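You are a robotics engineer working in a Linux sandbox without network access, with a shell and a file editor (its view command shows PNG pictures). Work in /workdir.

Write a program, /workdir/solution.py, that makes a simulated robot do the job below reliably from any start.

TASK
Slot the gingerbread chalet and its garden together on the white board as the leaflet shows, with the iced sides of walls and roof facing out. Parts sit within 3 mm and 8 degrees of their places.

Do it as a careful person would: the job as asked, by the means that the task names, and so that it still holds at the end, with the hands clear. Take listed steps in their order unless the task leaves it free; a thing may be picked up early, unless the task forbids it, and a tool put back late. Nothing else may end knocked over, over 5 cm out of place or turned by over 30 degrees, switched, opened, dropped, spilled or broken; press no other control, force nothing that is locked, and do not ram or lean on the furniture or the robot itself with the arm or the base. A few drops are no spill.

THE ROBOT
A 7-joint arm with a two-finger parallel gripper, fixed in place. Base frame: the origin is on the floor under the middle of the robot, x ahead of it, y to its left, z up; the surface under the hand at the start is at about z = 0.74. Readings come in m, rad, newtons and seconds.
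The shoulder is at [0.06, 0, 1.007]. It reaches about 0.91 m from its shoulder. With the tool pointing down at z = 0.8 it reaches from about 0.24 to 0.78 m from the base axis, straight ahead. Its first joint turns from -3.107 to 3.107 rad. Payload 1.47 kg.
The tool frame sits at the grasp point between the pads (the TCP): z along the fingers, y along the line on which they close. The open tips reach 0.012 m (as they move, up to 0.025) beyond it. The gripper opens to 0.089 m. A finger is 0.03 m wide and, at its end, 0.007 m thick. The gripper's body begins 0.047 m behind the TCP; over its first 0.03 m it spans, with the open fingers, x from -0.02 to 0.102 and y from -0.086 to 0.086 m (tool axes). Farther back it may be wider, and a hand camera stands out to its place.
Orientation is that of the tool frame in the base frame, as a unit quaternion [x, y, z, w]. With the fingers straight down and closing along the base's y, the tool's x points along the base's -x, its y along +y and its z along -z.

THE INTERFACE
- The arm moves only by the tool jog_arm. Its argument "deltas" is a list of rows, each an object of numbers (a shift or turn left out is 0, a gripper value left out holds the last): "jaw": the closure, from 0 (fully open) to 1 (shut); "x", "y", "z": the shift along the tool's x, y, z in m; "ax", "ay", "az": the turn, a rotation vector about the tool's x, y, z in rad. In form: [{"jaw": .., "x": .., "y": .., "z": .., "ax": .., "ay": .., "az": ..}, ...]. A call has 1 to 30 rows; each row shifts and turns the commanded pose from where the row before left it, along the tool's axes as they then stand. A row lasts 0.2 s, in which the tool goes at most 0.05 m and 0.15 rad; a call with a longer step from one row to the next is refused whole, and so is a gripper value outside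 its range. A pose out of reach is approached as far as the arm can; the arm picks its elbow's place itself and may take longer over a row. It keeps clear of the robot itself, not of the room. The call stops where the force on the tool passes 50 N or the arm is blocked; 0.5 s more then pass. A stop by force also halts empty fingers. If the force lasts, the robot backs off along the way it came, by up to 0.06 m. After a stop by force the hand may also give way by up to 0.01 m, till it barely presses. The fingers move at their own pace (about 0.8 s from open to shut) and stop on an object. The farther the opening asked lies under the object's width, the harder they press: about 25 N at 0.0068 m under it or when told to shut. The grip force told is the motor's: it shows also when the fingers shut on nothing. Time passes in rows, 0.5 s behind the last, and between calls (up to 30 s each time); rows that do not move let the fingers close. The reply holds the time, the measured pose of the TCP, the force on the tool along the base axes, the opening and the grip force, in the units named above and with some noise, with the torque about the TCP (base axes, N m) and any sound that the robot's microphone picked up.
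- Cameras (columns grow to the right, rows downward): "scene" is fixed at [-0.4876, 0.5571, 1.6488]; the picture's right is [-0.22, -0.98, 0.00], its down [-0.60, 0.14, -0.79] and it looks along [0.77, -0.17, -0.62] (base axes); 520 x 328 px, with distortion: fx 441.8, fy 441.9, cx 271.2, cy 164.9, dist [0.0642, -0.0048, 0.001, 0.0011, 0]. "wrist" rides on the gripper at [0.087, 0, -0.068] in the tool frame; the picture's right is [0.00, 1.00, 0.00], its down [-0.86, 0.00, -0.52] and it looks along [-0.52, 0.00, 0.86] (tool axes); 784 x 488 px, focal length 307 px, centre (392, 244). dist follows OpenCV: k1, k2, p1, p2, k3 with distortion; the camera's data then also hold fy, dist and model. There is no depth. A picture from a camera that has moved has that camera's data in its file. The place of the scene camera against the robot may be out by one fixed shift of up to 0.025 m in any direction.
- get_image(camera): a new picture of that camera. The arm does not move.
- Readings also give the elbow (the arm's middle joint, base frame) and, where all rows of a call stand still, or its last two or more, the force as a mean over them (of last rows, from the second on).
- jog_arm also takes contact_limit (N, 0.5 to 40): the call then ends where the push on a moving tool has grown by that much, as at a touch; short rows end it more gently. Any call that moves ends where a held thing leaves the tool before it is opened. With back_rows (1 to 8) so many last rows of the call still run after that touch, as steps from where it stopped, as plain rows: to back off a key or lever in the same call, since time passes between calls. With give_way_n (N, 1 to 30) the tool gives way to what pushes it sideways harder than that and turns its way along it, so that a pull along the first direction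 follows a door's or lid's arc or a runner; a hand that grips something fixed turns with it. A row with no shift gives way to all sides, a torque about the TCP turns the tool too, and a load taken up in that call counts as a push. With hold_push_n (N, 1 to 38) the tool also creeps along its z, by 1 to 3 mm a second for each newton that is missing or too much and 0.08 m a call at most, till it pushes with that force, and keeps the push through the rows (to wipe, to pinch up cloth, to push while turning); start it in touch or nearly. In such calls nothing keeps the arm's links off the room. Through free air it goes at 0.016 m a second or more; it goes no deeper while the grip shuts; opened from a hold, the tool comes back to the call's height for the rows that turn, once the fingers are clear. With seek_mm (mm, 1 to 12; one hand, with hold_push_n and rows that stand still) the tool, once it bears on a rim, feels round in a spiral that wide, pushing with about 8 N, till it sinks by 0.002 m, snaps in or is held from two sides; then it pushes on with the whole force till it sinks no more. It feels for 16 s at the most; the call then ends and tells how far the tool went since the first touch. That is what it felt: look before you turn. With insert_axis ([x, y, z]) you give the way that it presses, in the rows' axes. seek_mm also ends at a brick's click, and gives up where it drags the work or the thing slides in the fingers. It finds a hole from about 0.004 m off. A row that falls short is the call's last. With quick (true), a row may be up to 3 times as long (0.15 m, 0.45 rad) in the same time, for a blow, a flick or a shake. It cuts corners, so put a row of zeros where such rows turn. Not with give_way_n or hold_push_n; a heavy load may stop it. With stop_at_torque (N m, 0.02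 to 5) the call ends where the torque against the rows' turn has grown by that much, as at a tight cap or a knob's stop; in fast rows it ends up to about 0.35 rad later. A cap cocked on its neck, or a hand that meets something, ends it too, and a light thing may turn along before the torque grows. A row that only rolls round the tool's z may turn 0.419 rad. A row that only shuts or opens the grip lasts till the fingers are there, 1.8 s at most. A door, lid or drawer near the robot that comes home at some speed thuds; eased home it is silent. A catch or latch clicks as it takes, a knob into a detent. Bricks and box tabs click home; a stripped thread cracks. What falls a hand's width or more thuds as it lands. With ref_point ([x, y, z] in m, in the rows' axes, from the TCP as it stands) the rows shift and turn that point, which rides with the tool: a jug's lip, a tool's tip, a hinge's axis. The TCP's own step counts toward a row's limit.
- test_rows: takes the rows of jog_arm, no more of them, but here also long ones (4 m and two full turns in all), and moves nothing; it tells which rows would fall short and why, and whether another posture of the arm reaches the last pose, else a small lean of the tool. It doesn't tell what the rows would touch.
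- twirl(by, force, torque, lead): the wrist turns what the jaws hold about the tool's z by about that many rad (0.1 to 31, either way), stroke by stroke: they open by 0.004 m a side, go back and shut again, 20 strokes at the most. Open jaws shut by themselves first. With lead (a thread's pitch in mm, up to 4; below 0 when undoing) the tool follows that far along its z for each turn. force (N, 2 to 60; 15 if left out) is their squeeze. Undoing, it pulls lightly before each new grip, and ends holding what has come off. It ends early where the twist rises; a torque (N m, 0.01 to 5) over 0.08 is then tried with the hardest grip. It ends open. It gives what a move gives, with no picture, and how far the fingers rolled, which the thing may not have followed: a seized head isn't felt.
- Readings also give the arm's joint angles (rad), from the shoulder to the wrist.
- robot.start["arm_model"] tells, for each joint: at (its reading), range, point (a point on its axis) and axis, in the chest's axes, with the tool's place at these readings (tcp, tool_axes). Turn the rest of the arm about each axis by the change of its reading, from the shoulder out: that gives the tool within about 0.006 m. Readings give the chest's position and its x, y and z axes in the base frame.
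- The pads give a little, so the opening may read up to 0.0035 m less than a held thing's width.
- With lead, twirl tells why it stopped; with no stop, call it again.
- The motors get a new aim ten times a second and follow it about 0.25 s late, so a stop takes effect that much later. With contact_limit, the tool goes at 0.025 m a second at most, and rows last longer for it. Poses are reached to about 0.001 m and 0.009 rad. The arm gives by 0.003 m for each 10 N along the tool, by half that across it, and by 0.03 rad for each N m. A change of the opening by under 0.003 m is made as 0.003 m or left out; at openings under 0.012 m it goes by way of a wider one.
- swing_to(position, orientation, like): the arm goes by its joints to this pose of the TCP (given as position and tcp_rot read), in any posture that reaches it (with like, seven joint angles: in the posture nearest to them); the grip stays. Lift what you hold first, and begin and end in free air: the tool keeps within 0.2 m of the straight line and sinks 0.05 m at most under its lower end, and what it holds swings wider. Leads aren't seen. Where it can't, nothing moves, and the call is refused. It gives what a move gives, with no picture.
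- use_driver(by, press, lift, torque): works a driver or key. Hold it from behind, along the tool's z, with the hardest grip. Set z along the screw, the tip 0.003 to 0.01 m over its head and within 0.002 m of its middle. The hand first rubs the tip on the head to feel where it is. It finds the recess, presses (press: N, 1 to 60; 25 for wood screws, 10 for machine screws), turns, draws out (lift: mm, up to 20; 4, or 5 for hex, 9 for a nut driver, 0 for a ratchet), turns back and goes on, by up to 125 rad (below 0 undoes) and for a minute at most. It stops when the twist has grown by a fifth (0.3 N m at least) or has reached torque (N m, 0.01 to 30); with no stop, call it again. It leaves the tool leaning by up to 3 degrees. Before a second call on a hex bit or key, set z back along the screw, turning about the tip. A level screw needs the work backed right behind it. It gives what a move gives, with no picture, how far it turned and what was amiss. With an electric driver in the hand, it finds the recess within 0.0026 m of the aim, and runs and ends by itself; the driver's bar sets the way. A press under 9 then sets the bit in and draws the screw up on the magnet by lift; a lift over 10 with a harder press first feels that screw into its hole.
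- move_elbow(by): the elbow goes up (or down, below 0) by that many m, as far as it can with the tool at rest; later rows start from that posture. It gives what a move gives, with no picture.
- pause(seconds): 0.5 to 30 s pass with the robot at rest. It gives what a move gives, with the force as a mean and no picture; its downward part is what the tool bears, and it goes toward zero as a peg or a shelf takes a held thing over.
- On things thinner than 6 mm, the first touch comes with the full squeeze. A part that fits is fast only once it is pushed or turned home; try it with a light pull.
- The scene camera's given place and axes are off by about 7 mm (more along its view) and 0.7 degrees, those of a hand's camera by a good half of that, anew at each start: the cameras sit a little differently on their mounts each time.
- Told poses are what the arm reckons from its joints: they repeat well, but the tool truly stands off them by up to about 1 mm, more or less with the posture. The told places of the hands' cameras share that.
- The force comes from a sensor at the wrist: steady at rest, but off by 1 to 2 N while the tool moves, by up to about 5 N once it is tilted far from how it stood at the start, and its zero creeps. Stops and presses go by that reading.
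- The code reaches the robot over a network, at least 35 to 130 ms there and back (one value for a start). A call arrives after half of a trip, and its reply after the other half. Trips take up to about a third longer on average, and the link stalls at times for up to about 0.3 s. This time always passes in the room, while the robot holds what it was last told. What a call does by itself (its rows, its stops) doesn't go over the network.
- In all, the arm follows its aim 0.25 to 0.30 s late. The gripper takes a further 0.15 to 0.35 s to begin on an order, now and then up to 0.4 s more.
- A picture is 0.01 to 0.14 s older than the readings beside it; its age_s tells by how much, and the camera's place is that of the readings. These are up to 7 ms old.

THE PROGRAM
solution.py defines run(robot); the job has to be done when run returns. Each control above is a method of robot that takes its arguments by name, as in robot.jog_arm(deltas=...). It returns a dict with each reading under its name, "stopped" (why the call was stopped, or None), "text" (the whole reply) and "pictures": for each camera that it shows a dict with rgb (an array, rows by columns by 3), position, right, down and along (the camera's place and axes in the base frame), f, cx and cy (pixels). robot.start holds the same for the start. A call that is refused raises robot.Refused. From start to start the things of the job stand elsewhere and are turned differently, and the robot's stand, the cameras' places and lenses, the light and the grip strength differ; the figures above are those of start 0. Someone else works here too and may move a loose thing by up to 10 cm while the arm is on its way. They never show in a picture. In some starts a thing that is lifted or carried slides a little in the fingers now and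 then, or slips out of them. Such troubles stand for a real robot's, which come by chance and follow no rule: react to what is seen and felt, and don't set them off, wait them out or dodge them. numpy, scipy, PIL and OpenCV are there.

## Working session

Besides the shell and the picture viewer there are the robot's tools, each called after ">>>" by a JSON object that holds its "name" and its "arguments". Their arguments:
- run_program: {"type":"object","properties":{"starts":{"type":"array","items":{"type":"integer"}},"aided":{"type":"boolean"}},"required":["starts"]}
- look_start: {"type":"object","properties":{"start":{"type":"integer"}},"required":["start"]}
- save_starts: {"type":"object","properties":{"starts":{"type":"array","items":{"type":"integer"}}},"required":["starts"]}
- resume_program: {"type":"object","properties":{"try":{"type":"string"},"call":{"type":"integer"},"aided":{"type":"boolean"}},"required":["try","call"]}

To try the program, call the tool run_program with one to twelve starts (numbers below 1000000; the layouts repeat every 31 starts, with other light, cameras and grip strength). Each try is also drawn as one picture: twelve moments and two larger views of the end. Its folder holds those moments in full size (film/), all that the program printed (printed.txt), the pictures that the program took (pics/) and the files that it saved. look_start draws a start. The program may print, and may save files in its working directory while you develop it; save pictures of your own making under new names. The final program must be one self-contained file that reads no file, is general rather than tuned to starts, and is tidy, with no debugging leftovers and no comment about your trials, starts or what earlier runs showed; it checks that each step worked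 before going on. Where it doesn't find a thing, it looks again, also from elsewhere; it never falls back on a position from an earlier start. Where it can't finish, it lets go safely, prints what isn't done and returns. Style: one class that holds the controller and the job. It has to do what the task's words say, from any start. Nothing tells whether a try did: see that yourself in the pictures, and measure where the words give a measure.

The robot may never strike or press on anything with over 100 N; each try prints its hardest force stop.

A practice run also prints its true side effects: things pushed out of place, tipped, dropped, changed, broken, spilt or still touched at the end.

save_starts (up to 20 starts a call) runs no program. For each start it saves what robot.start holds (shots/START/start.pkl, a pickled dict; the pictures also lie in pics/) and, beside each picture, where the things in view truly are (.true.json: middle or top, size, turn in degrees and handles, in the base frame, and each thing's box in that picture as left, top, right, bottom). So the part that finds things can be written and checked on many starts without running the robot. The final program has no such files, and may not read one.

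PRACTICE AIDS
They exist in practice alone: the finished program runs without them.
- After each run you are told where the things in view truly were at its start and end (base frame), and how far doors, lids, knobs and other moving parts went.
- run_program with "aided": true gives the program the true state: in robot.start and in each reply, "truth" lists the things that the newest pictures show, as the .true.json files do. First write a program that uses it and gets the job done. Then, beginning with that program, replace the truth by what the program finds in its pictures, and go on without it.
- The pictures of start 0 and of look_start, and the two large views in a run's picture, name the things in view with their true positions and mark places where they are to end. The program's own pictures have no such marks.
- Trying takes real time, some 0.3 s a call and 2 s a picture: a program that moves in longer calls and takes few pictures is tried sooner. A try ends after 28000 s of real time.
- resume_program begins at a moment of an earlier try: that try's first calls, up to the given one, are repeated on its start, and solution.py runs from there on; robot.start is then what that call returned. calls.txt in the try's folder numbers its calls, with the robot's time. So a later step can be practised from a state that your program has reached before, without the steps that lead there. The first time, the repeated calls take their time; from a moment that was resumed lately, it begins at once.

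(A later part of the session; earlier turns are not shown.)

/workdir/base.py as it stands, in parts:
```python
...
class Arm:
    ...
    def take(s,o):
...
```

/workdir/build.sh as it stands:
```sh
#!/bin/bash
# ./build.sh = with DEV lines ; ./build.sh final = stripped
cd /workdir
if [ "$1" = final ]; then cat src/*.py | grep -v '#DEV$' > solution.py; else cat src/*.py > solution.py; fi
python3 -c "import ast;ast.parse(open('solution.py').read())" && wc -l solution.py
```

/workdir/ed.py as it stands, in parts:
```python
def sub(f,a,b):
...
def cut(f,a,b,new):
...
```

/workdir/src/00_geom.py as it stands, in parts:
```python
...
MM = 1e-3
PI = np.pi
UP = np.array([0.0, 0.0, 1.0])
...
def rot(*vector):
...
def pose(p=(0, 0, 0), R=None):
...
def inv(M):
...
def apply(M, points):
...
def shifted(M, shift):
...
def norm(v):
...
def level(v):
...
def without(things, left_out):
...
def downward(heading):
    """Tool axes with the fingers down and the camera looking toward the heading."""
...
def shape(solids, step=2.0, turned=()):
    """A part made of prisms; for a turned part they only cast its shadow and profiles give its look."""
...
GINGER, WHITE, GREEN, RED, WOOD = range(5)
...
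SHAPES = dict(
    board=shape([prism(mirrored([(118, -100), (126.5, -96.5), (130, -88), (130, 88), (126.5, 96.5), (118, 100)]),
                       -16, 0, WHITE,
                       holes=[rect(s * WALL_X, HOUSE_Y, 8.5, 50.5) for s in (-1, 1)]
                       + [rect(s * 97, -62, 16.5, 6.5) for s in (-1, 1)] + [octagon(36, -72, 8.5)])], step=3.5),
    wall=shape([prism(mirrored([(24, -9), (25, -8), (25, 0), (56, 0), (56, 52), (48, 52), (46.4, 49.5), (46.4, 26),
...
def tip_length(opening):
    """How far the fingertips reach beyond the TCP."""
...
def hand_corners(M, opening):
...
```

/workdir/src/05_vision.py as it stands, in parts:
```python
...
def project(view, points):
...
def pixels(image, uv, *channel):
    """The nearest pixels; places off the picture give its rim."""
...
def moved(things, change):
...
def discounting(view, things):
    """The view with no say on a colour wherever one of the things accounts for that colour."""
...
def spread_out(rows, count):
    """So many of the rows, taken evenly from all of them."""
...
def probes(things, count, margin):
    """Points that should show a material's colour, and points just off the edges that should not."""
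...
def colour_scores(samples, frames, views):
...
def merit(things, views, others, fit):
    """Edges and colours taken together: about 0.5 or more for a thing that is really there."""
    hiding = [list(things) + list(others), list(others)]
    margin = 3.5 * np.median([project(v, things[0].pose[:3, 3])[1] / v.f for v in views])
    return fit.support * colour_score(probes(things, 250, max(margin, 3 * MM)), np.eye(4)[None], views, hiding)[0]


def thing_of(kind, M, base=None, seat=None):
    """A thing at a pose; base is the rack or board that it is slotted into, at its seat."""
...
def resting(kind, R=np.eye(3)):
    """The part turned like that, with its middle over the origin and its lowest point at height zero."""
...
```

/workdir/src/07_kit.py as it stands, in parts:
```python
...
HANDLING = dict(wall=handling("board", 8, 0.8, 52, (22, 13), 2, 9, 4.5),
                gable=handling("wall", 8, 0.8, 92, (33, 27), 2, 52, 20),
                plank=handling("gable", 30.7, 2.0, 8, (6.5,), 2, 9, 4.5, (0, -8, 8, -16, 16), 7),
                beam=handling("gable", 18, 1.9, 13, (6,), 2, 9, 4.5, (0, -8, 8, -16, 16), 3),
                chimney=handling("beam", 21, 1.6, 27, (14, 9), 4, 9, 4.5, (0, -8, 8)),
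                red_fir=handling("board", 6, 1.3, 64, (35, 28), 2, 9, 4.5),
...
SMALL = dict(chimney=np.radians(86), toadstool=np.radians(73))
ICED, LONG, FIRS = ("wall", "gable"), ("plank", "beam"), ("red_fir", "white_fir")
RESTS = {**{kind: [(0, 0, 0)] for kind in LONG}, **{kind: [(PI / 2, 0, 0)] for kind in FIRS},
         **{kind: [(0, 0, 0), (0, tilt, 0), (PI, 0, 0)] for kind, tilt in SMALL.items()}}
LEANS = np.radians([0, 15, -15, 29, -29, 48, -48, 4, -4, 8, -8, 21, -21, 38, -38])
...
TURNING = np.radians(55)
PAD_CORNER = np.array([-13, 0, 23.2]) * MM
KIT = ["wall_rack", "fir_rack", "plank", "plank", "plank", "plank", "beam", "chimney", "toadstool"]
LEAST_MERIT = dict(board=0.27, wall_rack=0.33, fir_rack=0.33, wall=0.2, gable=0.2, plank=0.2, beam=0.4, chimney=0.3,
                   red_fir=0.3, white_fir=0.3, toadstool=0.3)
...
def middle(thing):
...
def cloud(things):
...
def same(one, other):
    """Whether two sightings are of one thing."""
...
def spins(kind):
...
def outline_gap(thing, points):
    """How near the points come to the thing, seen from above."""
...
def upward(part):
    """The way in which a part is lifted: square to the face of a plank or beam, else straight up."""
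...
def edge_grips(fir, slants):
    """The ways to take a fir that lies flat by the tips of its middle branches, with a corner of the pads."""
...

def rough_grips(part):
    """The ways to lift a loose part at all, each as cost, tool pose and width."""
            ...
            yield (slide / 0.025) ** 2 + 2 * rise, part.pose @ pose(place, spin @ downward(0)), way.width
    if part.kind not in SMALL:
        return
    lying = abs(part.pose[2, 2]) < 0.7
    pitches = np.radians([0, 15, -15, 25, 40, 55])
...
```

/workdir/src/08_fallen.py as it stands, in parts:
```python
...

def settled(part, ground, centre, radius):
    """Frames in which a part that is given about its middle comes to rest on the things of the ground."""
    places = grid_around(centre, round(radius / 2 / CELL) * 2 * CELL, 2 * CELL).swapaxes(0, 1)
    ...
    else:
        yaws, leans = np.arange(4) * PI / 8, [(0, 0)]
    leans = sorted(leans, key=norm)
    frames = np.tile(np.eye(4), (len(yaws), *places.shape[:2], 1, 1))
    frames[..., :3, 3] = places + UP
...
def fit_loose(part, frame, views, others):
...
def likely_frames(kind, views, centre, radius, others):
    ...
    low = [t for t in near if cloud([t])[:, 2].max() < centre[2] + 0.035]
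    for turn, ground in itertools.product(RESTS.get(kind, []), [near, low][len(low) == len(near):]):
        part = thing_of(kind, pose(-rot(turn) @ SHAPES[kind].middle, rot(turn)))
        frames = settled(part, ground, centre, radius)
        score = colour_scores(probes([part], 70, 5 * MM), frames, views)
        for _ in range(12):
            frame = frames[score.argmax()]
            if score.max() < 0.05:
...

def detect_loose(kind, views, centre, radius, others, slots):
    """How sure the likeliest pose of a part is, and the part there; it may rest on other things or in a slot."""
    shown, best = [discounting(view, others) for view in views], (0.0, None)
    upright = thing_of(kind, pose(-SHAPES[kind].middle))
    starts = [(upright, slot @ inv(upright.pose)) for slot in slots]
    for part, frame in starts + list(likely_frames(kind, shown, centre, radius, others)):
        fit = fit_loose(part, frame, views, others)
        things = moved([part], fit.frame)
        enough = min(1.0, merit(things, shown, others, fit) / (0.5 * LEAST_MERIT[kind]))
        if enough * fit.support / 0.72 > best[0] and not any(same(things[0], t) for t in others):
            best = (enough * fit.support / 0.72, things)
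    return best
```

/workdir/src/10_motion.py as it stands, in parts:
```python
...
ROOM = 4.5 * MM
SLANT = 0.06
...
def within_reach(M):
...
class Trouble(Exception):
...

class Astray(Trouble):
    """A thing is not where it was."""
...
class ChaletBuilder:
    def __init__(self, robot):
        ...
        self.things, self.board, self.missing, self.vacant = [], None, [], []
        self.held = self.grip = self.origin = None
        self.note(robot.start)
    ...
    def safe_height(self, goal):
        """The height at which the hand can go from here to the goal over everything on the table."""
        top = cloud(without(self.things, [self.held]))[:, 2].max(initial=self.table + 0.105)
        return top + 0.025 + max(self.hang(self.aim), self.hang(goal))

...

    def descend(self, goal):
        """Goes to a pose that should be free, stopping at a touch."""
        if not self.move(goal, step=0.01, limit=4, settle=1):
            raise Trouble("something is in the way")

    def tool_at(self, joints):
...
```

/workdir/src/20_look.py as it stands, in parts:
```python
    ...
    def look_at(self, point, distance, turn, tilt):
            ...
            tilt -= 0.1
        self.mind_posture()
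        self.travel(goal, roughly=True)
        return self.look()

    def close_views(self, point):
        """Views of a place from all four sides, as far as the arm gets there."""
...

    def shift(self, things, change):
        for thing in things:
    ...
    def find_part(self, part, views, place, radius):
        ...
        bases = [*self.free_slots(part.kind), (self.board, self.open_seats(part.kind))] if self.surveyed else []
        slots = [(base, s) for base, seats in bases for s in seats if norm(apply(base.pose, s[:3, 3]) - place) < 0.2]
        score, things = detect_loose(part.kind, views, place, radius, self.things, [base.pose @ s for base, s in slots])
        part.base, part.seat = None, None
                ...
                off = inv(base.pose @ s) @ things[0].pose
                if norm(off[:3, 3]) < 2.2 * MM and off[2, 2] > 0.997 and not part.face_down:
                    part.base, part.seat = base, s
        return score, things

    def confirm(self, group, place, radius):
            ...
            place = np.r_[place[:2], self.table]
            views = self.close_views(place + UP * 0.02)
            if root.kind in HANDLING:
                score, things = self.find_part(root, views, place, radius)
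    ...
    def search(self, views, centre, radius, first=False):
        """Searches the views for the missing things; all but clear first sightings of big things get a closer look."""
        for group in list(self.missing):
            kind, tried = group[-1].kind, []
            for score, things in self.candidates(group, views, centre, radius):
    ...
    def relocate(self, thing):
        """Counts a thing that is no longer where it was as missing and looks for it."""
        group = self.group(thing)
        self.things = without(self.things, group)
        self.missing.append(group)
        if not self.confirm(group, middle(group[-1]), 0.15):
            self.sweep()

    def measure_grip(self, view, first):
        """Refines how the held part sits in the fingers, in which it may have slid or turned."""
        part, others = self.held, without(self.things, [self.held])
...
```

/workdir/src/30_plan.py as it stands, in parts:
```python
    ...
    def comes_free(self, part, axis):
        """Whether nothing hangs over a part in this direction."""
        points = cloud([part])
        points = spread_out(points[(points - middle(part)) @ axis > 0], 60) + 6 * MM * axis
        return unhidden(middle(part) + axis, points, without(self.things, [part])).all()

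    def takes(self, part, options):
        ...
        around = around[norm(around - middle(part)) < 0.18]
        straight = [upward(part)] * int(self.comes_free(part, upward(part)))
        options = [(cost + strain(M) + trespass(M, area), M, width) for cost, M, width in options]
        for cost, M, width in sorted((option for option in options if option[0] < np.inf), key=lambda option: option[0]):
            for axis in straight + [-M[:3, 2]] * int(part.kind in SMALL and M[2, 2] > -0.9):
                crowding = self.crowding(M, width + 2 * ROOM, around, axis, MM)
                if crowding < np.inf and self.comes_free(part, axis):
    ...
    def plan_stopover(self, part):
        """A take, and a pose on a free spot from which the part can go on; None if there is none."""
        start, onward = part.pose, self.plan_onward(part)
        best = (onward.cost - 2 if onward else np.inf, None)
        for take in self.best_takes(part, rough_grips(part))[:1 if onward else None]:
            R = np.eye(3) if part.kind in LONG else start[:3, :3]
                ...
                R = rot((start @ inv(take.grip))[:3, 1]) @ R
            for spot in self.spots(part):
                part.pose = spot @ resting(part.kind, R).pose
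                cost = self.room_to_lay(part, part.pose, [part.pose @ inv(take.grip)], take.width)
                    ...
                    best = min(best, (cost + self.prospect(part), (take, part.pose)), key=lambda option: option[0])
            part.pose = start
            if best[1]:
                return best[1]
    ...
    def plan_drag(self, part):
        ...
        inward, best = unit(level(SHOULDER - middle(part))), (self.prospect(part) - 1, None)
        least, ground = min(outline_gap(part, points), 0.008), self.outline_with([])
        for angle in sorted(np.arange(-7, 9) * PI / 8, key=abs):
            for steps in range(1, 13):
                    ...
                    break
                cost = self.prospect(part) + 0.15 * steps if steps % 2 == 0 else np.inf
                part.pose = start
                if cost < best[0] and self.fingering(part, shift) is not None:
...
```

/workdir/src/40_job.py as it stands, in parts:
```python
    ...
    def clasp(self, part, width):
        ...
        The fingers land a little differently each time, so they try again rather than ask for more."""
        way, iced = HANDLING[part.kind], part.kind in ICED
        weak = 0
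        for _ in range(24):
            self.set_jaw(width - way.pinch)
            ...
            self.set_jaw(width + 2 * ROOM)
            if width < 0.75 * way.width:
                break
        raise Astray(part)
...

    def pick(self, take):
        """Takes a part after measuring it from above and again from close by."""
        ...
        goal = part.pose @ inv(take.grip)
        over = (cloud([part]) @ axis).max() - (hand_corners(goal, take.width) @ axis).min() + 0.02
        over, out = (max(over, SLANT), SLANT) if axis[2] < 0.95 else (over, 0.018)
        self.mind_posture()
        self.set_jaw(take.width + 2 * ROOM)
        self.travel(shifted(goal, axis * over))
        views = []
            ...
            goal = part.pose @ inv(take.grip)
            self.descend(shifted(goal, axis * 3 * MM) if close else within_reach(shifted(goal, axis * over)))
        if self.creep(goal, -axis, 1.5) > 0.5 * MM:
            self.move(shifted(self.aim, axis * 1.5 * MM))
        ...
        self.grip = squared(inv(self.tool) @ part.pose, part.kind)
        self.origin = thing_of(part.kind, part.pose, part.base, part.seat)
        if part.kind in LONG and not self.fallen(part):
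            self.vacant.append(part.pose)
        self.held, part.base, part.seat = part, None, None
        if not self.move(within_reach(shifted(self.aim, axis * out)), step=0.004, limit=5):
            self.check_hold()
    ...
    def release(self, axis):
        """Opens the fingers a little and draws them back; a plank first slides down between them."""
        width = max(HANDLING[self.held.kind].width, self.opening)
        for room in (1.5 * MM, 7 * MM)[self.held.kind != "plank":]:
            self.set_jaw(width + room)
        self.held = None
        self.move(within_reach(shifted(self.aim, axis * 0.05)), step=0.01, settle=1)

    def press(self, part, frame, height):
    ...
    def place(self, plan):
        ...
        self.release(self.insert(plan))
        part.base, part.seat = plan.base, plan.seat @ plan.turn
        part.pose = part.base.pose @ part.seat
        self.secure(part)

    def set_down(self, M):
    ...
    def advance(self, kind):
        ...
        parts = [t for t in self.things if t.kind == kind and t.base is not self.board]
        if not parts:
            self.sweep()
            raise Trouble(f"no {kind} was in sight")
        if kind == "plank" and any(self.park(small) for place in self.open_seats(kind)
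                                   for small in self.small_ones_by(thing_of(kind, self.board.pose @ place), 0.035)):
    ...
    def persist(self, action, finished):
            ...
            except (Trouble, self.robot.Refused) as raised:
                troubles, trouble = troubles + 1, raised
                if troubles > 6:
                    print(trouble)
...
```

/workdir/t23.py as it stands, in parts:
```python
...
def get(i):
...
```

View /workdir/v/a.png

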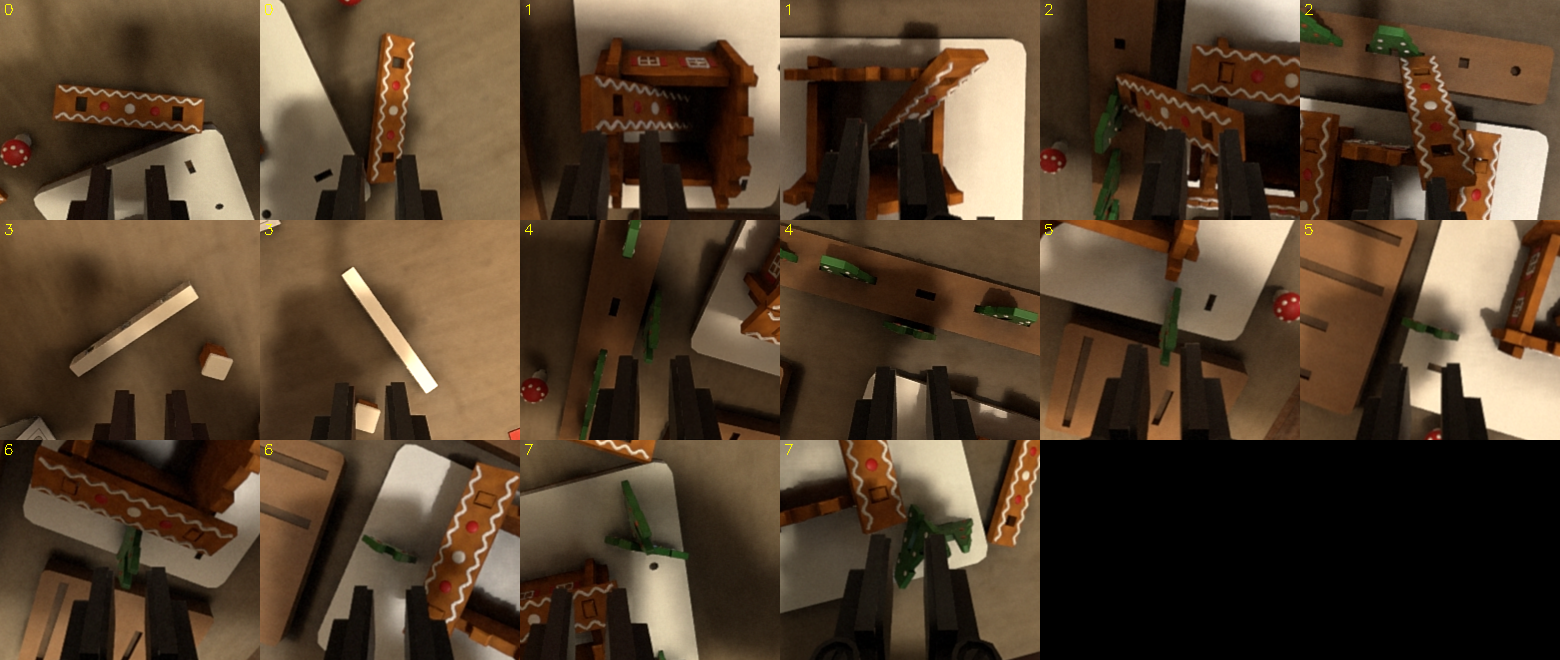

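```bash
cd /workdir && cp -r src src_ctx8a && cat > /tmp/p.py <<'E'
exec(open('/workdir/ed.py').read())
# vision
sub('05_vision.py','''    hiding = [list(things) + list(others), list(others)]
''','''    if things[-1].kind == "board":
        things, others = things[-1:], list(things[:-1]) + list(others)
    hiding = [list(things) + list(others), list(others)]
''')
# kit
sub('07_kit.py','''RESTS = {**{kind: [(0, 0, 0)] for kind in LONG}, **{kind: [(PI / 2, 0, 0)] for kind in FIRS},
''','''RESTS = {"plank": [(0, 0, 0)], "beam": [(0, 0, 0)], **{kind: [(PI / 2, 0, 0), (0, 0, 0)] for kind in FIRS},
''')
sub('07_kit.py','''PAD_CORNER = ''','''DOTS = np.array([(-21, 0, 5), (21, 0, 5)]) * MM
PAD_CORNER = ''')
cut('07_kit.py','def rough_grips(part):','    if part.kind not in SMALL:\n        return\n','''def long_grips(part):
    """The ways to lift a plank or beam, square to one of its faces or else with a hand that is more upright."""
    size, depth = np.ptp(part.shape.points, axis=0), HANDLING[part.kind].depths[0]
    for roll, spin, pitch in itertools.product((0, 1, -1), spins(part.kind), np.radians([0, 25, -25, 40, -40, 55, -55])):
        width, height = size[1:][::-1 if roll else 1]
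        face = part.pose @ pose(part.shape.middle, rot(roll * PI / 2, 0, 0) @ spin) @ pose(UP * (height / 2 - depth))
        R = downward(0) @ rot(0, pitch, 0)
        steepness = -face[2, :3] @ R[:, 2]
        if steepness > (max(face[2, 2] + 0.05, 0.7) if pitch or roll and face[2, 2] < 0.7 else 0.45):
            corner = R @ [-15.5 * MM * np.sign(pitch), 0, tip_length(width)]
            for slide, rise in itertools.product(np.arange(-48, 49, 12) * MM, (0, 2)):
                cost = (slide / 0.025) ** 2 + 2 * rise + 3 * abs(pitch) + 4 * abs(roll) + 6 * (1 - steepness)
                yield cost, face @ pose([slide, 0, rise * MM] - corner, R), width


def rough_grips(part):
    """The ways to lift a loose part at all, each as cost, tool pose and width."""
    points = cloud([part])
    if part.kind in FIRS:
        yield from edge_grips(part, (90, 75, 60, 45, 30))
    elif part.kind in LONG:
        yield from long_grips(part)
''')
# fallen
sub('08_fallen.py','''        yaws, leans = np.arange(4) * PI / 8, [(0, 0)]
''','''        yaws, leans = np.arange(0, 2 * PI / HANDLING[part.kind].spins, 0.007 / part.shape.radius), [(0, 0)]
''')
sub('08_fallen.py','''        for _ in range(12):
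''','''        if kind == "plank":
            dots = np.swapaxes(frames[:, :3, :3] @ DOTS.T + frames[:, :3, 3:], 1, 2)
            score += 0.5 * np.mean([pixels(v.looks, project(v, dots)[0], RED).clip(0).min(1) for v in views], 0)
        for other in (t for t in others if t.kind == kind):
            score[norm(frames[:, :3, 3] - middle(other)) < 7 * MM] = 0
        for _ in range(12):
''')
cut('08_fallen.py','def detect_loose(',None,'''def detect_loose(kind, views, centre, radius, others, slots):
    """How sure the likeliest pose of a part is, and the part there; it may rest on other things or in a slot."""
    def judge(part, frame):
        fit = fit_loose(part, frame, views, others)
        things = moved([part], fit.frame)
        enough = min(1.0, merit(things, shown, others, fit) / (0.5 * LEAST_MERIT[kind]))
        return enough * fit.support / 0.72 * (not any(same(things[0], t) for t in others)), things, part, fit.frame

    shown = [discounting(view, others) for view in views]
    upright = thing_of(kind, pose(-SHAPES[kind].middle))
    starts = [(upright, slot @ inv(upright.pose)) for slot in slots] + list(likely_frames(kind, shown, centre, radius, others))
    score, things, part, frame = max((judge(*start) for start in starts), key=lambda r: r[0], default=(0.0, None, None, None))
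    if 0.5 < score < 1.15:
        for turn in [(0.4, 0, 0), (-0.4, 0, 0), (0, 0.25, 0), (0, -0.25, 0)] + [(PI / 2, 0, 0)] * (kind in LONG):
            score, things = max((score, things), judge(part, frame @ pose(R=rot(turn)))[:2], key=lambda r: r[0])
    return score, things
''')
# motion
sub('10_motion.py','''class Astray(Trouble):''','''class Lost(Trouble):
    """A thing does not show anywhere."""

    def __init__(self, kind):
        super().__init__(f"no {kind} is in sight")


class Astray(Trouble):''')
sub('10_motion.py','''        top = cloud(without(self.things, [self.held]))[:, 2].max(initial=self.table + 0.105)
''','''        top = cloud(without(self.things + self.lost_house(), [self.held]))[:, 2].max(initial=self.table + 0.105)
''')
# look
sub('20_look.py','''    def shift(self, things, change):''','''    def lost_house(self):
        """The board and what is built on it, as long as they are missing."""
        return next((group for group in self.missing if group[-1] is self.board), [])

    def wanted(self):
        """The missing groups; no part is looked for while the house is missing."""
        return [self.lost_house()] if self.lost_house() else list(self.missing)

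    def shift(self, things, change):''')
sub('20_look.py','''        slots = [(base, s) for base, seats in bases for s in seats if norm(apply(base.pose, s[:3, 3]) - place) < 0.2]
''','''        slots = [(base, s @ pose([along * MM, 0, 0])) for base, seats in bases for s in seats
                 for along in (range(-20, 21, 4) if part.kind in SMALL and base is not self.board else [0])
                 if norm(level(apply(base.pose, s[:3, 3]) - place)) < radius + 0.03]
''')
sub('20_look.py','''                if norm(off[:3, 3]) < 2.2 * MM and off[2, 2] > 0.997 and not part.face_down:
                    part.base, part.seat = base, s
''','''                if base is not self.board and norm(off[:3, 3]) < 3 * MM and off[2, 2] > 0.99:
                    part.base, part.seat = base, s @ off
                elif norm(off[:3, 3]) < 2.2 * MM and off[2, 2] > 0.997 and not part.face_down:
                    part.base, part.seat = base, s
''')
sub('20_look.py','''        for group in list(self.missing):
            kind, tried''','''        for group in self.wanted():
            kind, tried''')
sub('20_look.py','''            for group in list(self.missing):
                self.confirm(group, apply''','''            for group in self.wanted():
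                self.confirm(group, apply''')
sub('20_look.py','''        """Counts a thing that is no longer where it was as missing and looks for it."""
        group = self.group(thing)
        self.things = without(self.things, group)
        self.missing.append(group)
        if not self.confirm(group, middle(group[-1]), 0.15):
            self.sweep()
''','''        """Counts a thing that is no longer where it was as missing and looks for it."""
        group = self.group(thing)
        self.things = without(self.things, group)
        self.missing.append(group)
        if not self.confirm(group, middle(group[-1]), 0.15):
            self.sweep()
        if self.lost_house():
            raise Lost("board")
''')
# plan
sub('30_plan.py','''        points = cloud([part])
        points = spread_out(points[(points - middle(part)) @ axis > 0], 60) + 6 * MM * axis
''','''        points, normals = np.moveaxis(part.shape.faces, 1, 0)
        points = apply(part.pose, spread_out(points[normals @ part.pose[:3, :3].T @ axis > 0.2], 60)) + 6 * MM * axis
''')
sub('30_plan.py','''        straight = [upward(part)] * int(self.comes_free(part, upward(part)))
''','''        straight = [upward(part)] * int(upward(part)[2] > 0.6 and self.comes_free(part, upward(part)))
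''')
sub('30_plan.py','''            for axis in straight + [-M[:3, 2]] * int(part.kind in SMALL and M[2, 2] > -0.9):
''','''            backward = M[2, 2] > -0.9 if part.kind in SMALL else upward(part)[2] < 0.95
            for axis in straight + [-M[:3, 2]] * int(backward):
''')
cut('30_plan.py','''            for spot in self.spots(part):
                part.pose''','''            part.pose = start
            if best[1]''','''            tipped = rot(0.7 * np.sign(take.grip[2, 1]), 0, 0) if part.kind in LONG and abs(take.grip[2, 1]) > 0.5 else R
            for spot in self.spots(part):
                part.pose, laid = (spot @ resting(part.kind, turn).pose for turn in (R, tipped))
                cost = self.room_to_lay(part, laid, [laid @ inv(take.grip)], take.width)
                if cost < best[0]:
                    best = min(best, (cost + self.prospect(part), (take, laid)), key=lambda option: option[0])
''')
sub('30_plan.py','''        """A take, and a pose on a free spot from which the part can go on; None if there is none."""
''','''        """A take, and a pose on a free spot from which the part can go on; None if there is none.

        A plank or beam that stood on its edge is let go tipped over so far that it falls flat."""
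''')
sub('30_plan.py','''        least, ground = min(outline_gap(part, points), 0.008), self.outline_with([])
''','''        least, ground, flat = min(outline_gap(part, points), 0.008), self.outline_with([]), start
        if part.kind in LONG and 0.7 < start[2, 2] < 0.995:
            flat = shifted(resting(part.kind, rot(0, 0, np.arctan2(start[1, 0], start[0, 0]))).pose,
                           np.r_[middle(part)[:2], self.table])
''')
sub('30_plan.py','''                cost = self.prospect(part) + 0.15 * steps if steps % 2 == 0 else np.inf
''','''                part.pose = shifted(flat, shift)
                cost = self.prospect(part) + 0.15 * steps if steps % 2 == 0 else np.inf
''')
# job
sub('40_job.py','''        way, iced = HANDLING[part.kind], part.kind in ICED
        weak = 0
''','''        way, iced = HANDLING[part.kind], part.kind in ICED
        weak, least = 0, 0.75 * min(way.width, width)
''')
sub('40_job.py','''            if width < 0.75 * way.width:
''','''            if width < least:
''')
sub('40_job.py','''            self.descend(shifted(goal, axis * 3 * MM) if close else within_reach(shifted(goal, axis * over)))
''','''            self.descend(shifted(goal, axis * 3 * MM) if close else within_reach(shifted(goal, axis * over)), part)
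''')
sub('10_motion.py','''    def descend(self, goal):
        """Goes to a pose that should be free, stopping at a touch."""
        if not self.move(goal, step=0.01, limit=4, settle=1):
            raise Trouble("something is in the way")
''','''    def descend(self, goal, part=None):
        """Goes to a pose that should be free, stopping at a touch, which casts doubt on the place of the part."""
        if self.move(goal, step=0.01, limit=4, settle=1):
            return
        if part is None:
            raise Trouble("something is in the way")
        part.base, part.seat = None, None
        raise Astray(part)
''')
sub('40_job.py','''        self.origin = thing_of(part.kind, part.pose, part.base, part.seat)
''','''        self.origin = thing_of(part.kind, part.pose, part.base, part.base and inv(part.base.pose) @ part.pose)
''')
sub('40_job.py','''        width = max(HANDLING[self.held.kind].width, self.opening)
        for room in (1.5 * MM, 7 * MM)[self.held.kind != "plank":]:
            self.set_jaw(width + room)
        self.held = None
        self.move(within_reach(shifted(self.aim, axis * 0.05)), step=0.01, settle=1)
''','''        part, width = self.held, max(HANDLING[self.held.kind].width, self.opening)
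        for room in (1.5 * MM, 7 * MM)[part.kind != "plank":]:
            self.set_jaw(width + room)
        self.held = None
        self.move(within_reach(shifted(self.aim, axis * max(0.05, self.overlap(part, self.tool, axis) + 0.012))),
                  step=0.01, settle=1)
''')
sub('40_job.py','''    def pick(self, take):''','''    def overlap(self, part, M, axis):
        """How far the hand at this pose has to go along the axis to be past the part."""
        return (cloud([part]) @ axis).max() - (hand_corners(M, self.opening) @ axis).min()

    def pick(self, take):''')
sub('40_job.py','''        over = (cloud([part]) @ axis).max() - (hand_corners(goal, take.width) @ axis).min() + 0.02
        over, out = (max(over, SLANT), SLANT) if axis[2] < 0.95 else (over, 0.018)
        self.mind_posture()
        self.set_jaw(take.width + 2 * ROOM)
''','''        self.mind_posture()
        self.set_jaw(take.width + 2 * ROOM)
        over = self.overlap(part, goal, axis) + 0.02
        over, out = (max(over, SLANT), SLANT) if axis[2] < 0.95 else (over, 0.018)
''')
sub('40_job.py','''        part.base, part.seat = plan.base, plan.seat @ plan.turn
        part.pose = part.base.pose @ part.seat
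        self.secure(part)
''','''        part.pose = plan.base.pose @ plan.seat @ plan.turn
        if part.kind in SMALL and plan.base is not self.board:
            self.relocate(part)
        else:
            part.base, part.seat = plan.base, plan.seat @ plan.turn
            self.secure(part)
''')
sub('40_job.py','''        if not parts:
            self.sweep()
            raise Trouble(f"no {kind} was in sight")
''','''        if self.lost_house() or not parts:
            self.sweep()
            if self.lost_house() or not any(t.kind == kind and t.base is not self.board for t in self.things):
                raise Lost("board" if self.lost_house() else kind)
            return
''')
sub('40_job.py','''                troubles, trouble = troubles + 1, raised
''','''                troubles, trouble = troubles + (4 if isinstance(raised, Lost) else 1), raised
''')
E
python3 /tmp/p.py && ./build.sh && cat > t24.py <<'E'
exec(open('/workdir/t23.py').read().split("if __name__")[0])
for i in map(int,sys.argv[1:]):
    kind,V,th,tr=get(i);t0=time.time();ce=np.r_[np.array(tr['centre'][:2])+[.02,.01],th[0].pose[2,3]-.0165]
    ce[2]=[t for t in th if t.kind=='board'][0].pose[2,3]-.0165
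    s,T_=detect_loose(kind,V,ce,.15,th,[])
    print(i,kind,tr['tilt'],f'{time.time()-t0:.0f}s s{s:.2f}',np.round((middle(T_[0])-tr['centre'])*1000,1),round(np.degrees(np.arccos(min(1,T_[0].pose[2,2])))),flush=True)
    pickle.dump((kind,T_[0].pose),open(f'/tmp/Q{i}.pkl','wb'))
E
(python3 t24.py 0 1 2 3 & python3 t24.py 4 5 6 7 8; wait)
```

```text
2088 solution.py
0 plank 33 33s s1.26 [ 0.2 -0.4 -0.1] 33
4 red_fir 1 35s s1.26 [-0.7 -0.7 -0.8] 1
1 plank 63 33s s1.13 [ 0.9 -0.6  0.4] 63
5 red_fir 1 36s s1.20 [0.9 0.2 0.1] 0
2 plank 46 28s s1.22 [-0.1  0.3  0.5] 46
6 red_fir 0 32s s1.26 [-0.4  0.5  1.1] 0
3 beam 90 25s s1.29 [-0.8  0.1 -0.2] 89
7 white_fir 103 23s s0.70 [  0.9  -7.5 -12.1] 92
8 plank 9 12s s0.46 [ 12.4 -14.6  -7.6] 34
```

```bash
cd /workdir && cat > t25.py <<'E'
exec(open('/workdir/t23.py').read().split("if __name__")[0])
kind,V,th,tr=get(8);print(tr)
ce=np.r_[np.array(tr['centre'][:2])+[.02,.01],0];ce[2]=[t for t in th if t.kind=='board'][0].pose[2,3]-.0165
part=thing_of(kind,pose(-SHAPES[kind].middle));shown=[discounting(v,th) for v in V]
best=None
for ya in (0,90):
  for p in (-.15,0,.15):
    for r in (-.15,0,.15):
        f=fit_loose(part,pose(tr['centre'],rot(0,0,np.radians(tr['yaw']+ya))@rot(r,p,0)),V,th)
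        if best is None or f.support>best.support: best=f
print(best.support,best.frame,merit(moved([part],best.frame),shown,th,best))
near=[t for t in th if norm(level(middle(t) - ce)) < .15 + t.shape.radius + .07]
F=settled(part,near,ce,.15)
ends=np.array([[.06,0,0],[-.06,0,0]]);E=apply(best.frame,ends)
G=np.swapaxes(F[:,:3,:3]@ends.T+F[:,:3,3:],1,2)
d=np.minimum(norm(G-E).max(1),norm(G-E[::-1]).max(1));sc=colour_scores(probes([part],70,5*MM),F,shown)
dots=np.swapaxes(F[:, :3, :3] @ DOTS.T + F[:, :3, 3:], 1, 2)
ds=np.mean([pixels(v.looks, project(v, dots)[0], RED).clip(0).min(1) for v in shown], 0)
for k in np.argsort(d)[:4]: print(d[k]*1000,F[k][2],sc[k],ds[k])
print(np.sort(sc+.5*ds)[::-1][[0,10,100,1000]])
print([pixels(v.looks, project(v, apply(best.frame,DOTS))[0], RED) for v in shown])
E
python3 t25.py
```

```text
{'name': 'gingerbread roof plank', 'centre': [0.268, 0.424, 0.847], 'size': [0.031, 0.13, 0.008], 'yaw': -58.0, 'tilt': 9, 'foot_top_z': [0.836, 0.859]}
0.8839458413926499 [[ 0.85 -0.53 -0.01  0.27]
 [ 0.52  0.84  0.18  0.42]
 [-0.08 -0.16  0.98  0.85]
 [ 0.    0.    0.    1.  ]] 0.43789925843627153
15.439501936461728 [-0.07 -0.26  0.96  0.85] 0.19259389438159746 0.0
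15.459225979663248 [-0.07  0.26  0.96  0.85] 0.23783721297476534 0.0
15.483673343435507 [-0.07  0.    1.    0.85] 0.09099784477072836 0.0
16.14007631293588 [-0.07  0.    1.    0.85] 0.20577931236290603 0.0
[0.37 0.32 0.25 0.16]
[array([-1., -1.], dtype=float32), array([-1., -1.], dtype=float32), array([-1.,  1.], dtype=float32), array([-1., -1.], dtype=float32)]
```

```bash
cd /workdir && cat > /tmp/p.py <<'E'
exec(open('/workdir/ed.py').read())
sub('08_fallen.py','def settled(part, ground, centre, radius):','def settled(part, ground, centre, radius, most_lean):')
sub('08_fallen.py','    leans = sorted(leans, key=norm)\n','    leans = sorted((lean for lean in leans if norm(lean) < most_lean), key=norm)\n')
sub('08_fallen.py','''    for turn, ground in itertools.product(RESTS.get(kind, []), [near, low][len(low) == len(near):]):
''','''    grounds = [(low, 1.0), (near, 1.0), (near, 0.28)][:1 if len(low) == len(near) else 3 if kind in LONG else 2]
    for turn, (ground, most_lean) in itertools.product(RESTS.get(kind, []), grounds):
''')
sub('08_fallen.py','settled(part, ground, centre, radius)\n','settled(part, ground, centre, radius, most_lean)\n')
sub('08_fallen.py','''            score += 0.5 * np.mean([pixels(v.looks, project(v, dots)[0], RED).clip(0).min(1) for v in views], 0)
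''','''            red = np.hstack([pixels(view.looks, project(view, dots)[0], RED) for view in views])
            score += 0.5 * red.clip(0).sum(1) / ((red >= 0).sum(1) + 1)
''')
sub('20_look.py','''            views = self.close_views(place + UP * 0.02)
''','''            points = cloud(self.things + self.lost_house())
            top = points[norm(level(points - place)) < 0.05, 2].max(initial=self.table)
            views = self.close_views(place + UP * max(0.02, top - self.table - 0.04))
''')
E
python3 /tmp/p.py && ./build.sh && cat > t26.py <<'E'
exec(open('/workdir/t16.py').read().split("if __name__=='__main__':\n    ims")[0])
exec(open('/workdir/t23.py').read().split("if __name__")[0].split('\n',1)[1])
for i in map(int,sys.argv[1:]):
    kind,V,th,tr=get(i);kind,M=pickle.load(open(f'/tmp/Q{i}.pkl','rb'));p=thing_of(kind,M)
    roots={t.kind:t for t in th if t.kind in('board','wall_rack','fir_rack')}
    for t in th:
        if t.basekind: t.base=roots[t.basekind];t.seat=inv(t.base.pose)@t.pose
    b=dry(th+[p],f'{i} {kind[:2]} t{tr["tilt"]} ');b.board=roots['board'];b.table=b.board.pose[2,3]-.0165
    s0=scene(int(CASES[i][0]));b.vacant=[t.pose for t in s0.things if t.kind in LONG and not any(same(t,u) for u in th)]
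    t0=time.time()
    try:
        for _ in range(5):
            if p.base is b.board: break
            b.advance(p.kind)
    except Trouble as e: b.line+='FAIL '+str(e)
    print(b.line,f'[{time.time()-t0:.0f}s]',flush=True)
E
cat t16.py | head -40; (python3 t24.py 8 & python3 t15.py 0 ; wait)
```

```text
2092 solution.py
exec(open('/workdir/t8.py').read().split("if __name__")[0])
def top(b,name,extra=()):
    im=np.full((900,900,3),255,np.uint8)
    def px(p): return np.c_[450-p[:,1]*500, 600-p[:,0]*500].astype(np.int32)
    for r in (.3,.5,.72): cv2.circle(im,(450,570),int(r*500),(200,200,200),1)
    for t in sorted(b.things,key=lambda t:middle(t)[2]):
        h=cv2.convexHull(px(cloud([t])));cv2.polylines(im,[h],True,(0,0,200) if t.kind in SMALL else (60,60,60),1)
        c=px(middle(t)[None])[0]
        if t.base is None: cv2.putText(im,t.kind[:2],tuple(map(int,c)),0,.35,(200,0,0))
    for M in b.vacant: cv2.circle(im,tuple(map(int,px(M[None,:3,3])[0])),4,(0,160,0),-1)
    cv2.putText(im,str(name),(10,130),0,1,(0,0,0))
    return im[100:750]
if __name__=='__main__':
    ims=[]
    for k in map(int,sys.argv[1:]):
        b=scene(k);ims.append(top(b,k))
    mont(ims,2,'v/a.png',1)
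8 plank 9 49s s1.22 [-0.2 -0.8  0.5] 10
0 pl 29 45s s1.21 e1 tilt31 next0.74 | 1 pl 0 19s s1.22 e1 tilt6 next0.96 | 2 be 0 20s s1.16 e1 tilt0 next0.01 | 3 ch 87 14s s1.18 e2 tilt86 next0.07 | 4 to 73 9s s1.15 e1 tilt73 next0.03 | 
```

```bash
cd /workdir && (python3 t26.py 0 1 2 3 & python3 t26.py 4 5 6 8; wait) 2>&1 | cut -c1-300; sed -n 1,60p t8.py | grep -A28 "def dry"
```

```text
Traceback (most recent call last):
  File "/workdir/t26.py", line 14, in <module>
    b.advance(p.kind)
    ~~~~~~~~~^^^^^^^^
  File "/workdir/solution.py", line 1971, in advance
    if self.lost_house() or not parts:
       ~~~~~~~~~~~~~~~^^
  File "/workdir/solution.py", line 1242, in lost_house
    return next((group for group in self.missing if group[-1] is self.board), [])
                                    ^^^^^^^^^^^^
AttributeError: 'Dry' object has no attribute 'missing'
Traceback (most recent call last):
  File "/workdir/t26.py", line 14, in <module>
    b.advance(p.kind)
    ~~~~~~~~~^^^^^^^^
  File "/workdir/solution.py", line 1971, in advance
    if self.lost_house() or not parts:
       ~~~~~~~~~~~~~~~^^
  File "/workdir/solution.py", line 1242, in lost_house
    return next((group for group in self.missing if group[-1] is self.board), [])
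                                    ^^^^^^^^^^^^
AttributeError: 'Dry' object has no attribute 'missing'
def dry(th,name):
    b=Dry.__new__(Dry);b.things=th;b.board=th[0];b.table=.74;b.held=None;b.vacant=[];b.robot=Record(Refused=KeyError);b.line=f'{name}: ';return b
def scene(k):
    t=json.load(open(glob.glob(f'/workdir/shots/{k}/pics/*scene.true.json')[0]))['things']
    th=[]
    for x in with_racks(true_things(t)):
        y=thing_of(x.kind,x.pose);y.tilt=getattr(x,'tilt',0)
        if y.tilt>45:
            lay=layouts([y])[1][0];y.pose=pose(np.r_[x.centre[:2],.74],rot(0,0,np.radians({3:-37,4:-33,7:127,22:12,25:-47,8:152,9:-42}[k%31])))@lay.pose
        th.append(y)
    for y in th:
        if y.kind in ICED or y.kind.endswith('_fir'):
            y.base=th[-2] if y.kind in ICED else th[-1];y.seat=inv(y.base.pose)@y.pose
    return dry(th,k)
def play(b):
    t0=time.time()
    try:
        r=b.assemble();b.line+=str(r or '')
    except RuntimeError as e: b.line+='FAIL '+str(e)
    print(b.line,f'[{time.time()-t0:.0f}s]',flush=True)
if __name__=='__main__':
  for k in map(int,sys.argv[1:]): play(scene(k))
```

```bash
cd /workdir && sed -i 's/b.held=None;b.vacant=\[\];/b.held=None;b.missing=[];b.vacant=[];/' t8.py && (python3 t26.py 0 1 2 3 & python3 t26.py 4 5 6 8; wait) 2>&1 | cut -c1-300; sed -n 1,30p t8.py | grep -B1 -A22 "class Dry"
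```

```text
4 re t1 : . [0s]
5 re t1 : . [0s]
6 re t0 : . [0s]
8 pl t9 : /p10. [0s]
0 pl t33 : DRAG:pl 20/l10 DRAG:pl 20/l10 DRAG:pl 20/l10 DRAG:pl 20/l10 DRAG:pl 20/l10  [15s]
1 pl t63 : STOP:pl 8.3+0.0/w31/p34/slant . [1s]
2 pl t46 : STOP:pl 2.2+0.0/w31/p8 . [3s]
3 be t90 : FAIL the beam is not where it was [2s]
import json
class Dry(ChaletBuilder):
    def log(self,*a): pass
    def checkpoint(self): pass
    def sweep(self): pass
    def note_take(self,t):
        M=t.part.pose@inv(t.grip)
        if t.part.kind in LONG and not self.fallen(t.part): self.vacant.append(t.part.pose)
        return (f'/p{np.degrees(np.arccos(-M[2,2])):.0f}' if M[2,2]>-.999 else '')+('/slant' if t.axis[2]<.95 else '')
    def carry(self,p):
        part=p.take.part
        self.line+=('PARK:' if p.base is not self.board else '')+f'{part.kind[:2]} {p.cost:.1f}'+self.note_take(p.take)+' ' if p.cost>3.6 or p.base is not self.board or part.kind in SMALL else self.note_take(p.take)+'.'
        part.base,part.seat=p.base,p.seat@p.turn;part.pose=p.base.pose@part.seat
    def drag(self,part):
        shift=self.plan_drag(part)
        if shift is None: return False
        M=self.fingering(part,shift)
        self.line+=f'DRAG:{part.kind[:2]} {norm(shift)*1000:.0f}/l{np.degrees(np.arccos(-M[2,2])):.0f} ';part.pose=shifted(part.pose,shift);return True
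    def turn_over(self,part):
        p=self.plan_turnover(part) if part.face_down else None
        if p: self.line+=f'TURN {p[0].cost:.1f}+{p[0].crowding:.1f} z{p[1][2,3]:.2f} ';part.pose=p[1];part.face_down=False
        return p is not None
    def pick(self,t): self.moving=t.part;self.line+=f'STOP:{t.part.kind[:2]} {t.cost:.1f}+{t.crowding:.1f}/w{t.width*1000:.0f}'+self.note_take(t)+' '
    def set_down(self,M): self.moving.pose=M;self.moving.base=None
```

```bash
cd /workdir && cat > /tmp/p.py <<'E'
exec(open('/workdir/ed.py').read())
cut('30_plan.py','''            tipped = rot(0.7''','''                cost = self.room_to_lay(part, laid''','''            laid = resting(part.kind, R).pose
            tipped = part.kind in LONG and abs(take.grip[2, 1]) > 0.5
            loosed = shifted(resting(part.kind, rot(-0.8 * take.grip[2, 1], 0, 0)).pose, UP * 4 * MM) if tipped else laid
            for spot in self.spots(part):
                part.pose = spot @ laid
''')
sub('30_plan.py','''self.room_to_lay(part, laid, [laid @ inv(take.grip)], take.width)''','''self.room_to_lay(part, spot @ loosed, [spot @ loosed @ inv(take.grip)], take.width)''')
sub('30_plan.py','''(take, laid)), key''','''(take, spot @ loosed)), key''')
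sub('40_job.py','''        part, width = self.held, max(HANDLING[self.held.kind].width, self.opening)
''','''        part, width = self.held, max(self.held_width, self.opening)
''')
sub('40_job.py','''        self.held, part.base, part.seat = part, None, None
''','''        self.held, self.held_width, part.base, part.seat = part, take.width, None, None
''')
sub('10_motion.py','self.held = self.grip = self.origin = None','self.held = self.held_width = self.grip = self.origin = None')
E
python3 /tmp/p.py && ./build.sh && cat >> t26.py <<'E'
E
sed -i 's/    def set_down(self,M): self.moving.pose=M;self.moving.base=None/    def set_down(self,M):\n        self.line+=f"laid{np.degrees(np.arccos(min(1,M[2,2]))):.0f} hand{np.degrees(np.arccos(-(M@inv(self.lasttake.grip))[2,2])):.0f} ";self.moving.pose=M;self.moving.base=None/; s/    def pick(self,t): self.moving=t.part;/    def pick(self,t): self.lasttake=t;self.moving=t.part;/' t8.py; python3 t26.py 3 1 2 2>&1 | cut -c1-300
```

```text
2094 solution.py
3 be t90 : STOP:be 4.3+0.0/w13 laid46 hand44 /p47/slant. [0s]
1 pl t63 : STOP:pl 8.3+0.0/w31/p34/slant laid0 hand55 . [1s]
2 pl t46 : STOP:pl 2.2+0.0/w31/p8 laid0 hand40 . [2s]
```

```bash
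cd /workdir; (timeout 560 python3 t8.py $(seq 0 2 30) > /tmp/a.txt 2>&1 & timeout 560 python3 t8.py $(seq 1 2 29) > /tmp/b.txt 2>&1; wait); cat /tmp/a.txt /tmp/b.txt | grep -E "FAIL|DRAG|STOP|PARK|Error|\['" | cut -c1-170; cat /tmp/a.txt /tmp/b.txt | wc -l
```

```text
2: ...../p20..pl 4.6/p20 DRAG:be 120/l30 .ch 0.0 ....to 0.8/p10  [5s]
4: .......PARK:to 0.0 ..STOP:ch 0.3+0.0/w23 laid86 hand0 PARK:ch 8.2/p56 ch 0.0 ./p10...to 3.1/p10  [11s]
6: .......PARK:to 0.1 ..ch 1.9/p10 ./p20...to 1.8/p10  [7s]
8: .......PARK:ch 0.0 ./p10.ch 0.0 ....to 5.8/p53  [1s]
10: .......PARK:to 0.0 ..ch 1.0 ....to 3.9/p10  [8s]
12: ......pl 3.8 PARK:to 0.0 ..ch 1.9/p10 ....to 0.8/p10  [4s]
16: .....pl 3.9/p20 .PARK:ch 1.3/p10 pl 6.1/p20 .ch 0.0 ./p10...to 0.8/p10  [3s]
20: .......PARK:ch 0.0 ..ch 0.0 ....to 3.5/p10  [6s]
22: .......PARK:ch 5.1/p56 ..ch 0.0 ....to 3.5/p10  [7s]
26: ...../p20..PARK:ch 0.0 pl 4.1/p10 .ch 0.0 ....to 0.8/p10  [4s]
28: .......PARK:ch 0.0 ..ch 0.0 ....to 2.6/p10  [7s]
30: .......DRAG:pl 60/l30 pl 4.0/p10 /p20.ch 0.3 ./p20../p10.to 3.3/p10  [7s]
1: .......PARK:to 0.0 ..ch 0.0 ....to 2.8/p10  [8s]
3: .......STOP:ch 0.0+0.0/w21 laid86 hand0 ..PARK:ch 8.2/p56 ch 0.0 ./p10...PARK:to 4.3 to 2.9/p10  [11s]
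7: ...../p20..PARK:to 0.0 pl 4.9/p20 /p20.STOP:ch 1.0+1.6/w21 laid86 hand0 PARK:ch 8.2/p56 ch 0.0 ./p10...to 0.8/p10  [9s]
9: ....PARK:ch 0.6 ...PARK:to 5.9/p23 ..ch 0.0 ./p20../p10.to 3.2/p10  [8s]
13: ........PARK:to 0.0 .ch 0.0 ....to 3.1/p10  [8s]
15: ...../p10..PARK:to 0.0 pl 3.9/p10 .ch 0.1 ./p10...to 0.8/p10  [4s]
17: .......PARK:to 0.0 ..ch 0.0 ./p20../p10.to 2.4/p10  [7s]
21: ........DRAG:be 60/l15 .ch 0.0 ....to 5.1/p10  [9s]
25: .........STOP:ch 4.6+0.2/w39/p15 laid86 hand15 PARK:ch 8.5/p56 ch 0.0 ./p20...to 0.8/p10  [6s]
27: .......PARK:ch 0.0 ..ch 0.0 ....to 4.2/p10  [7s]
31
```

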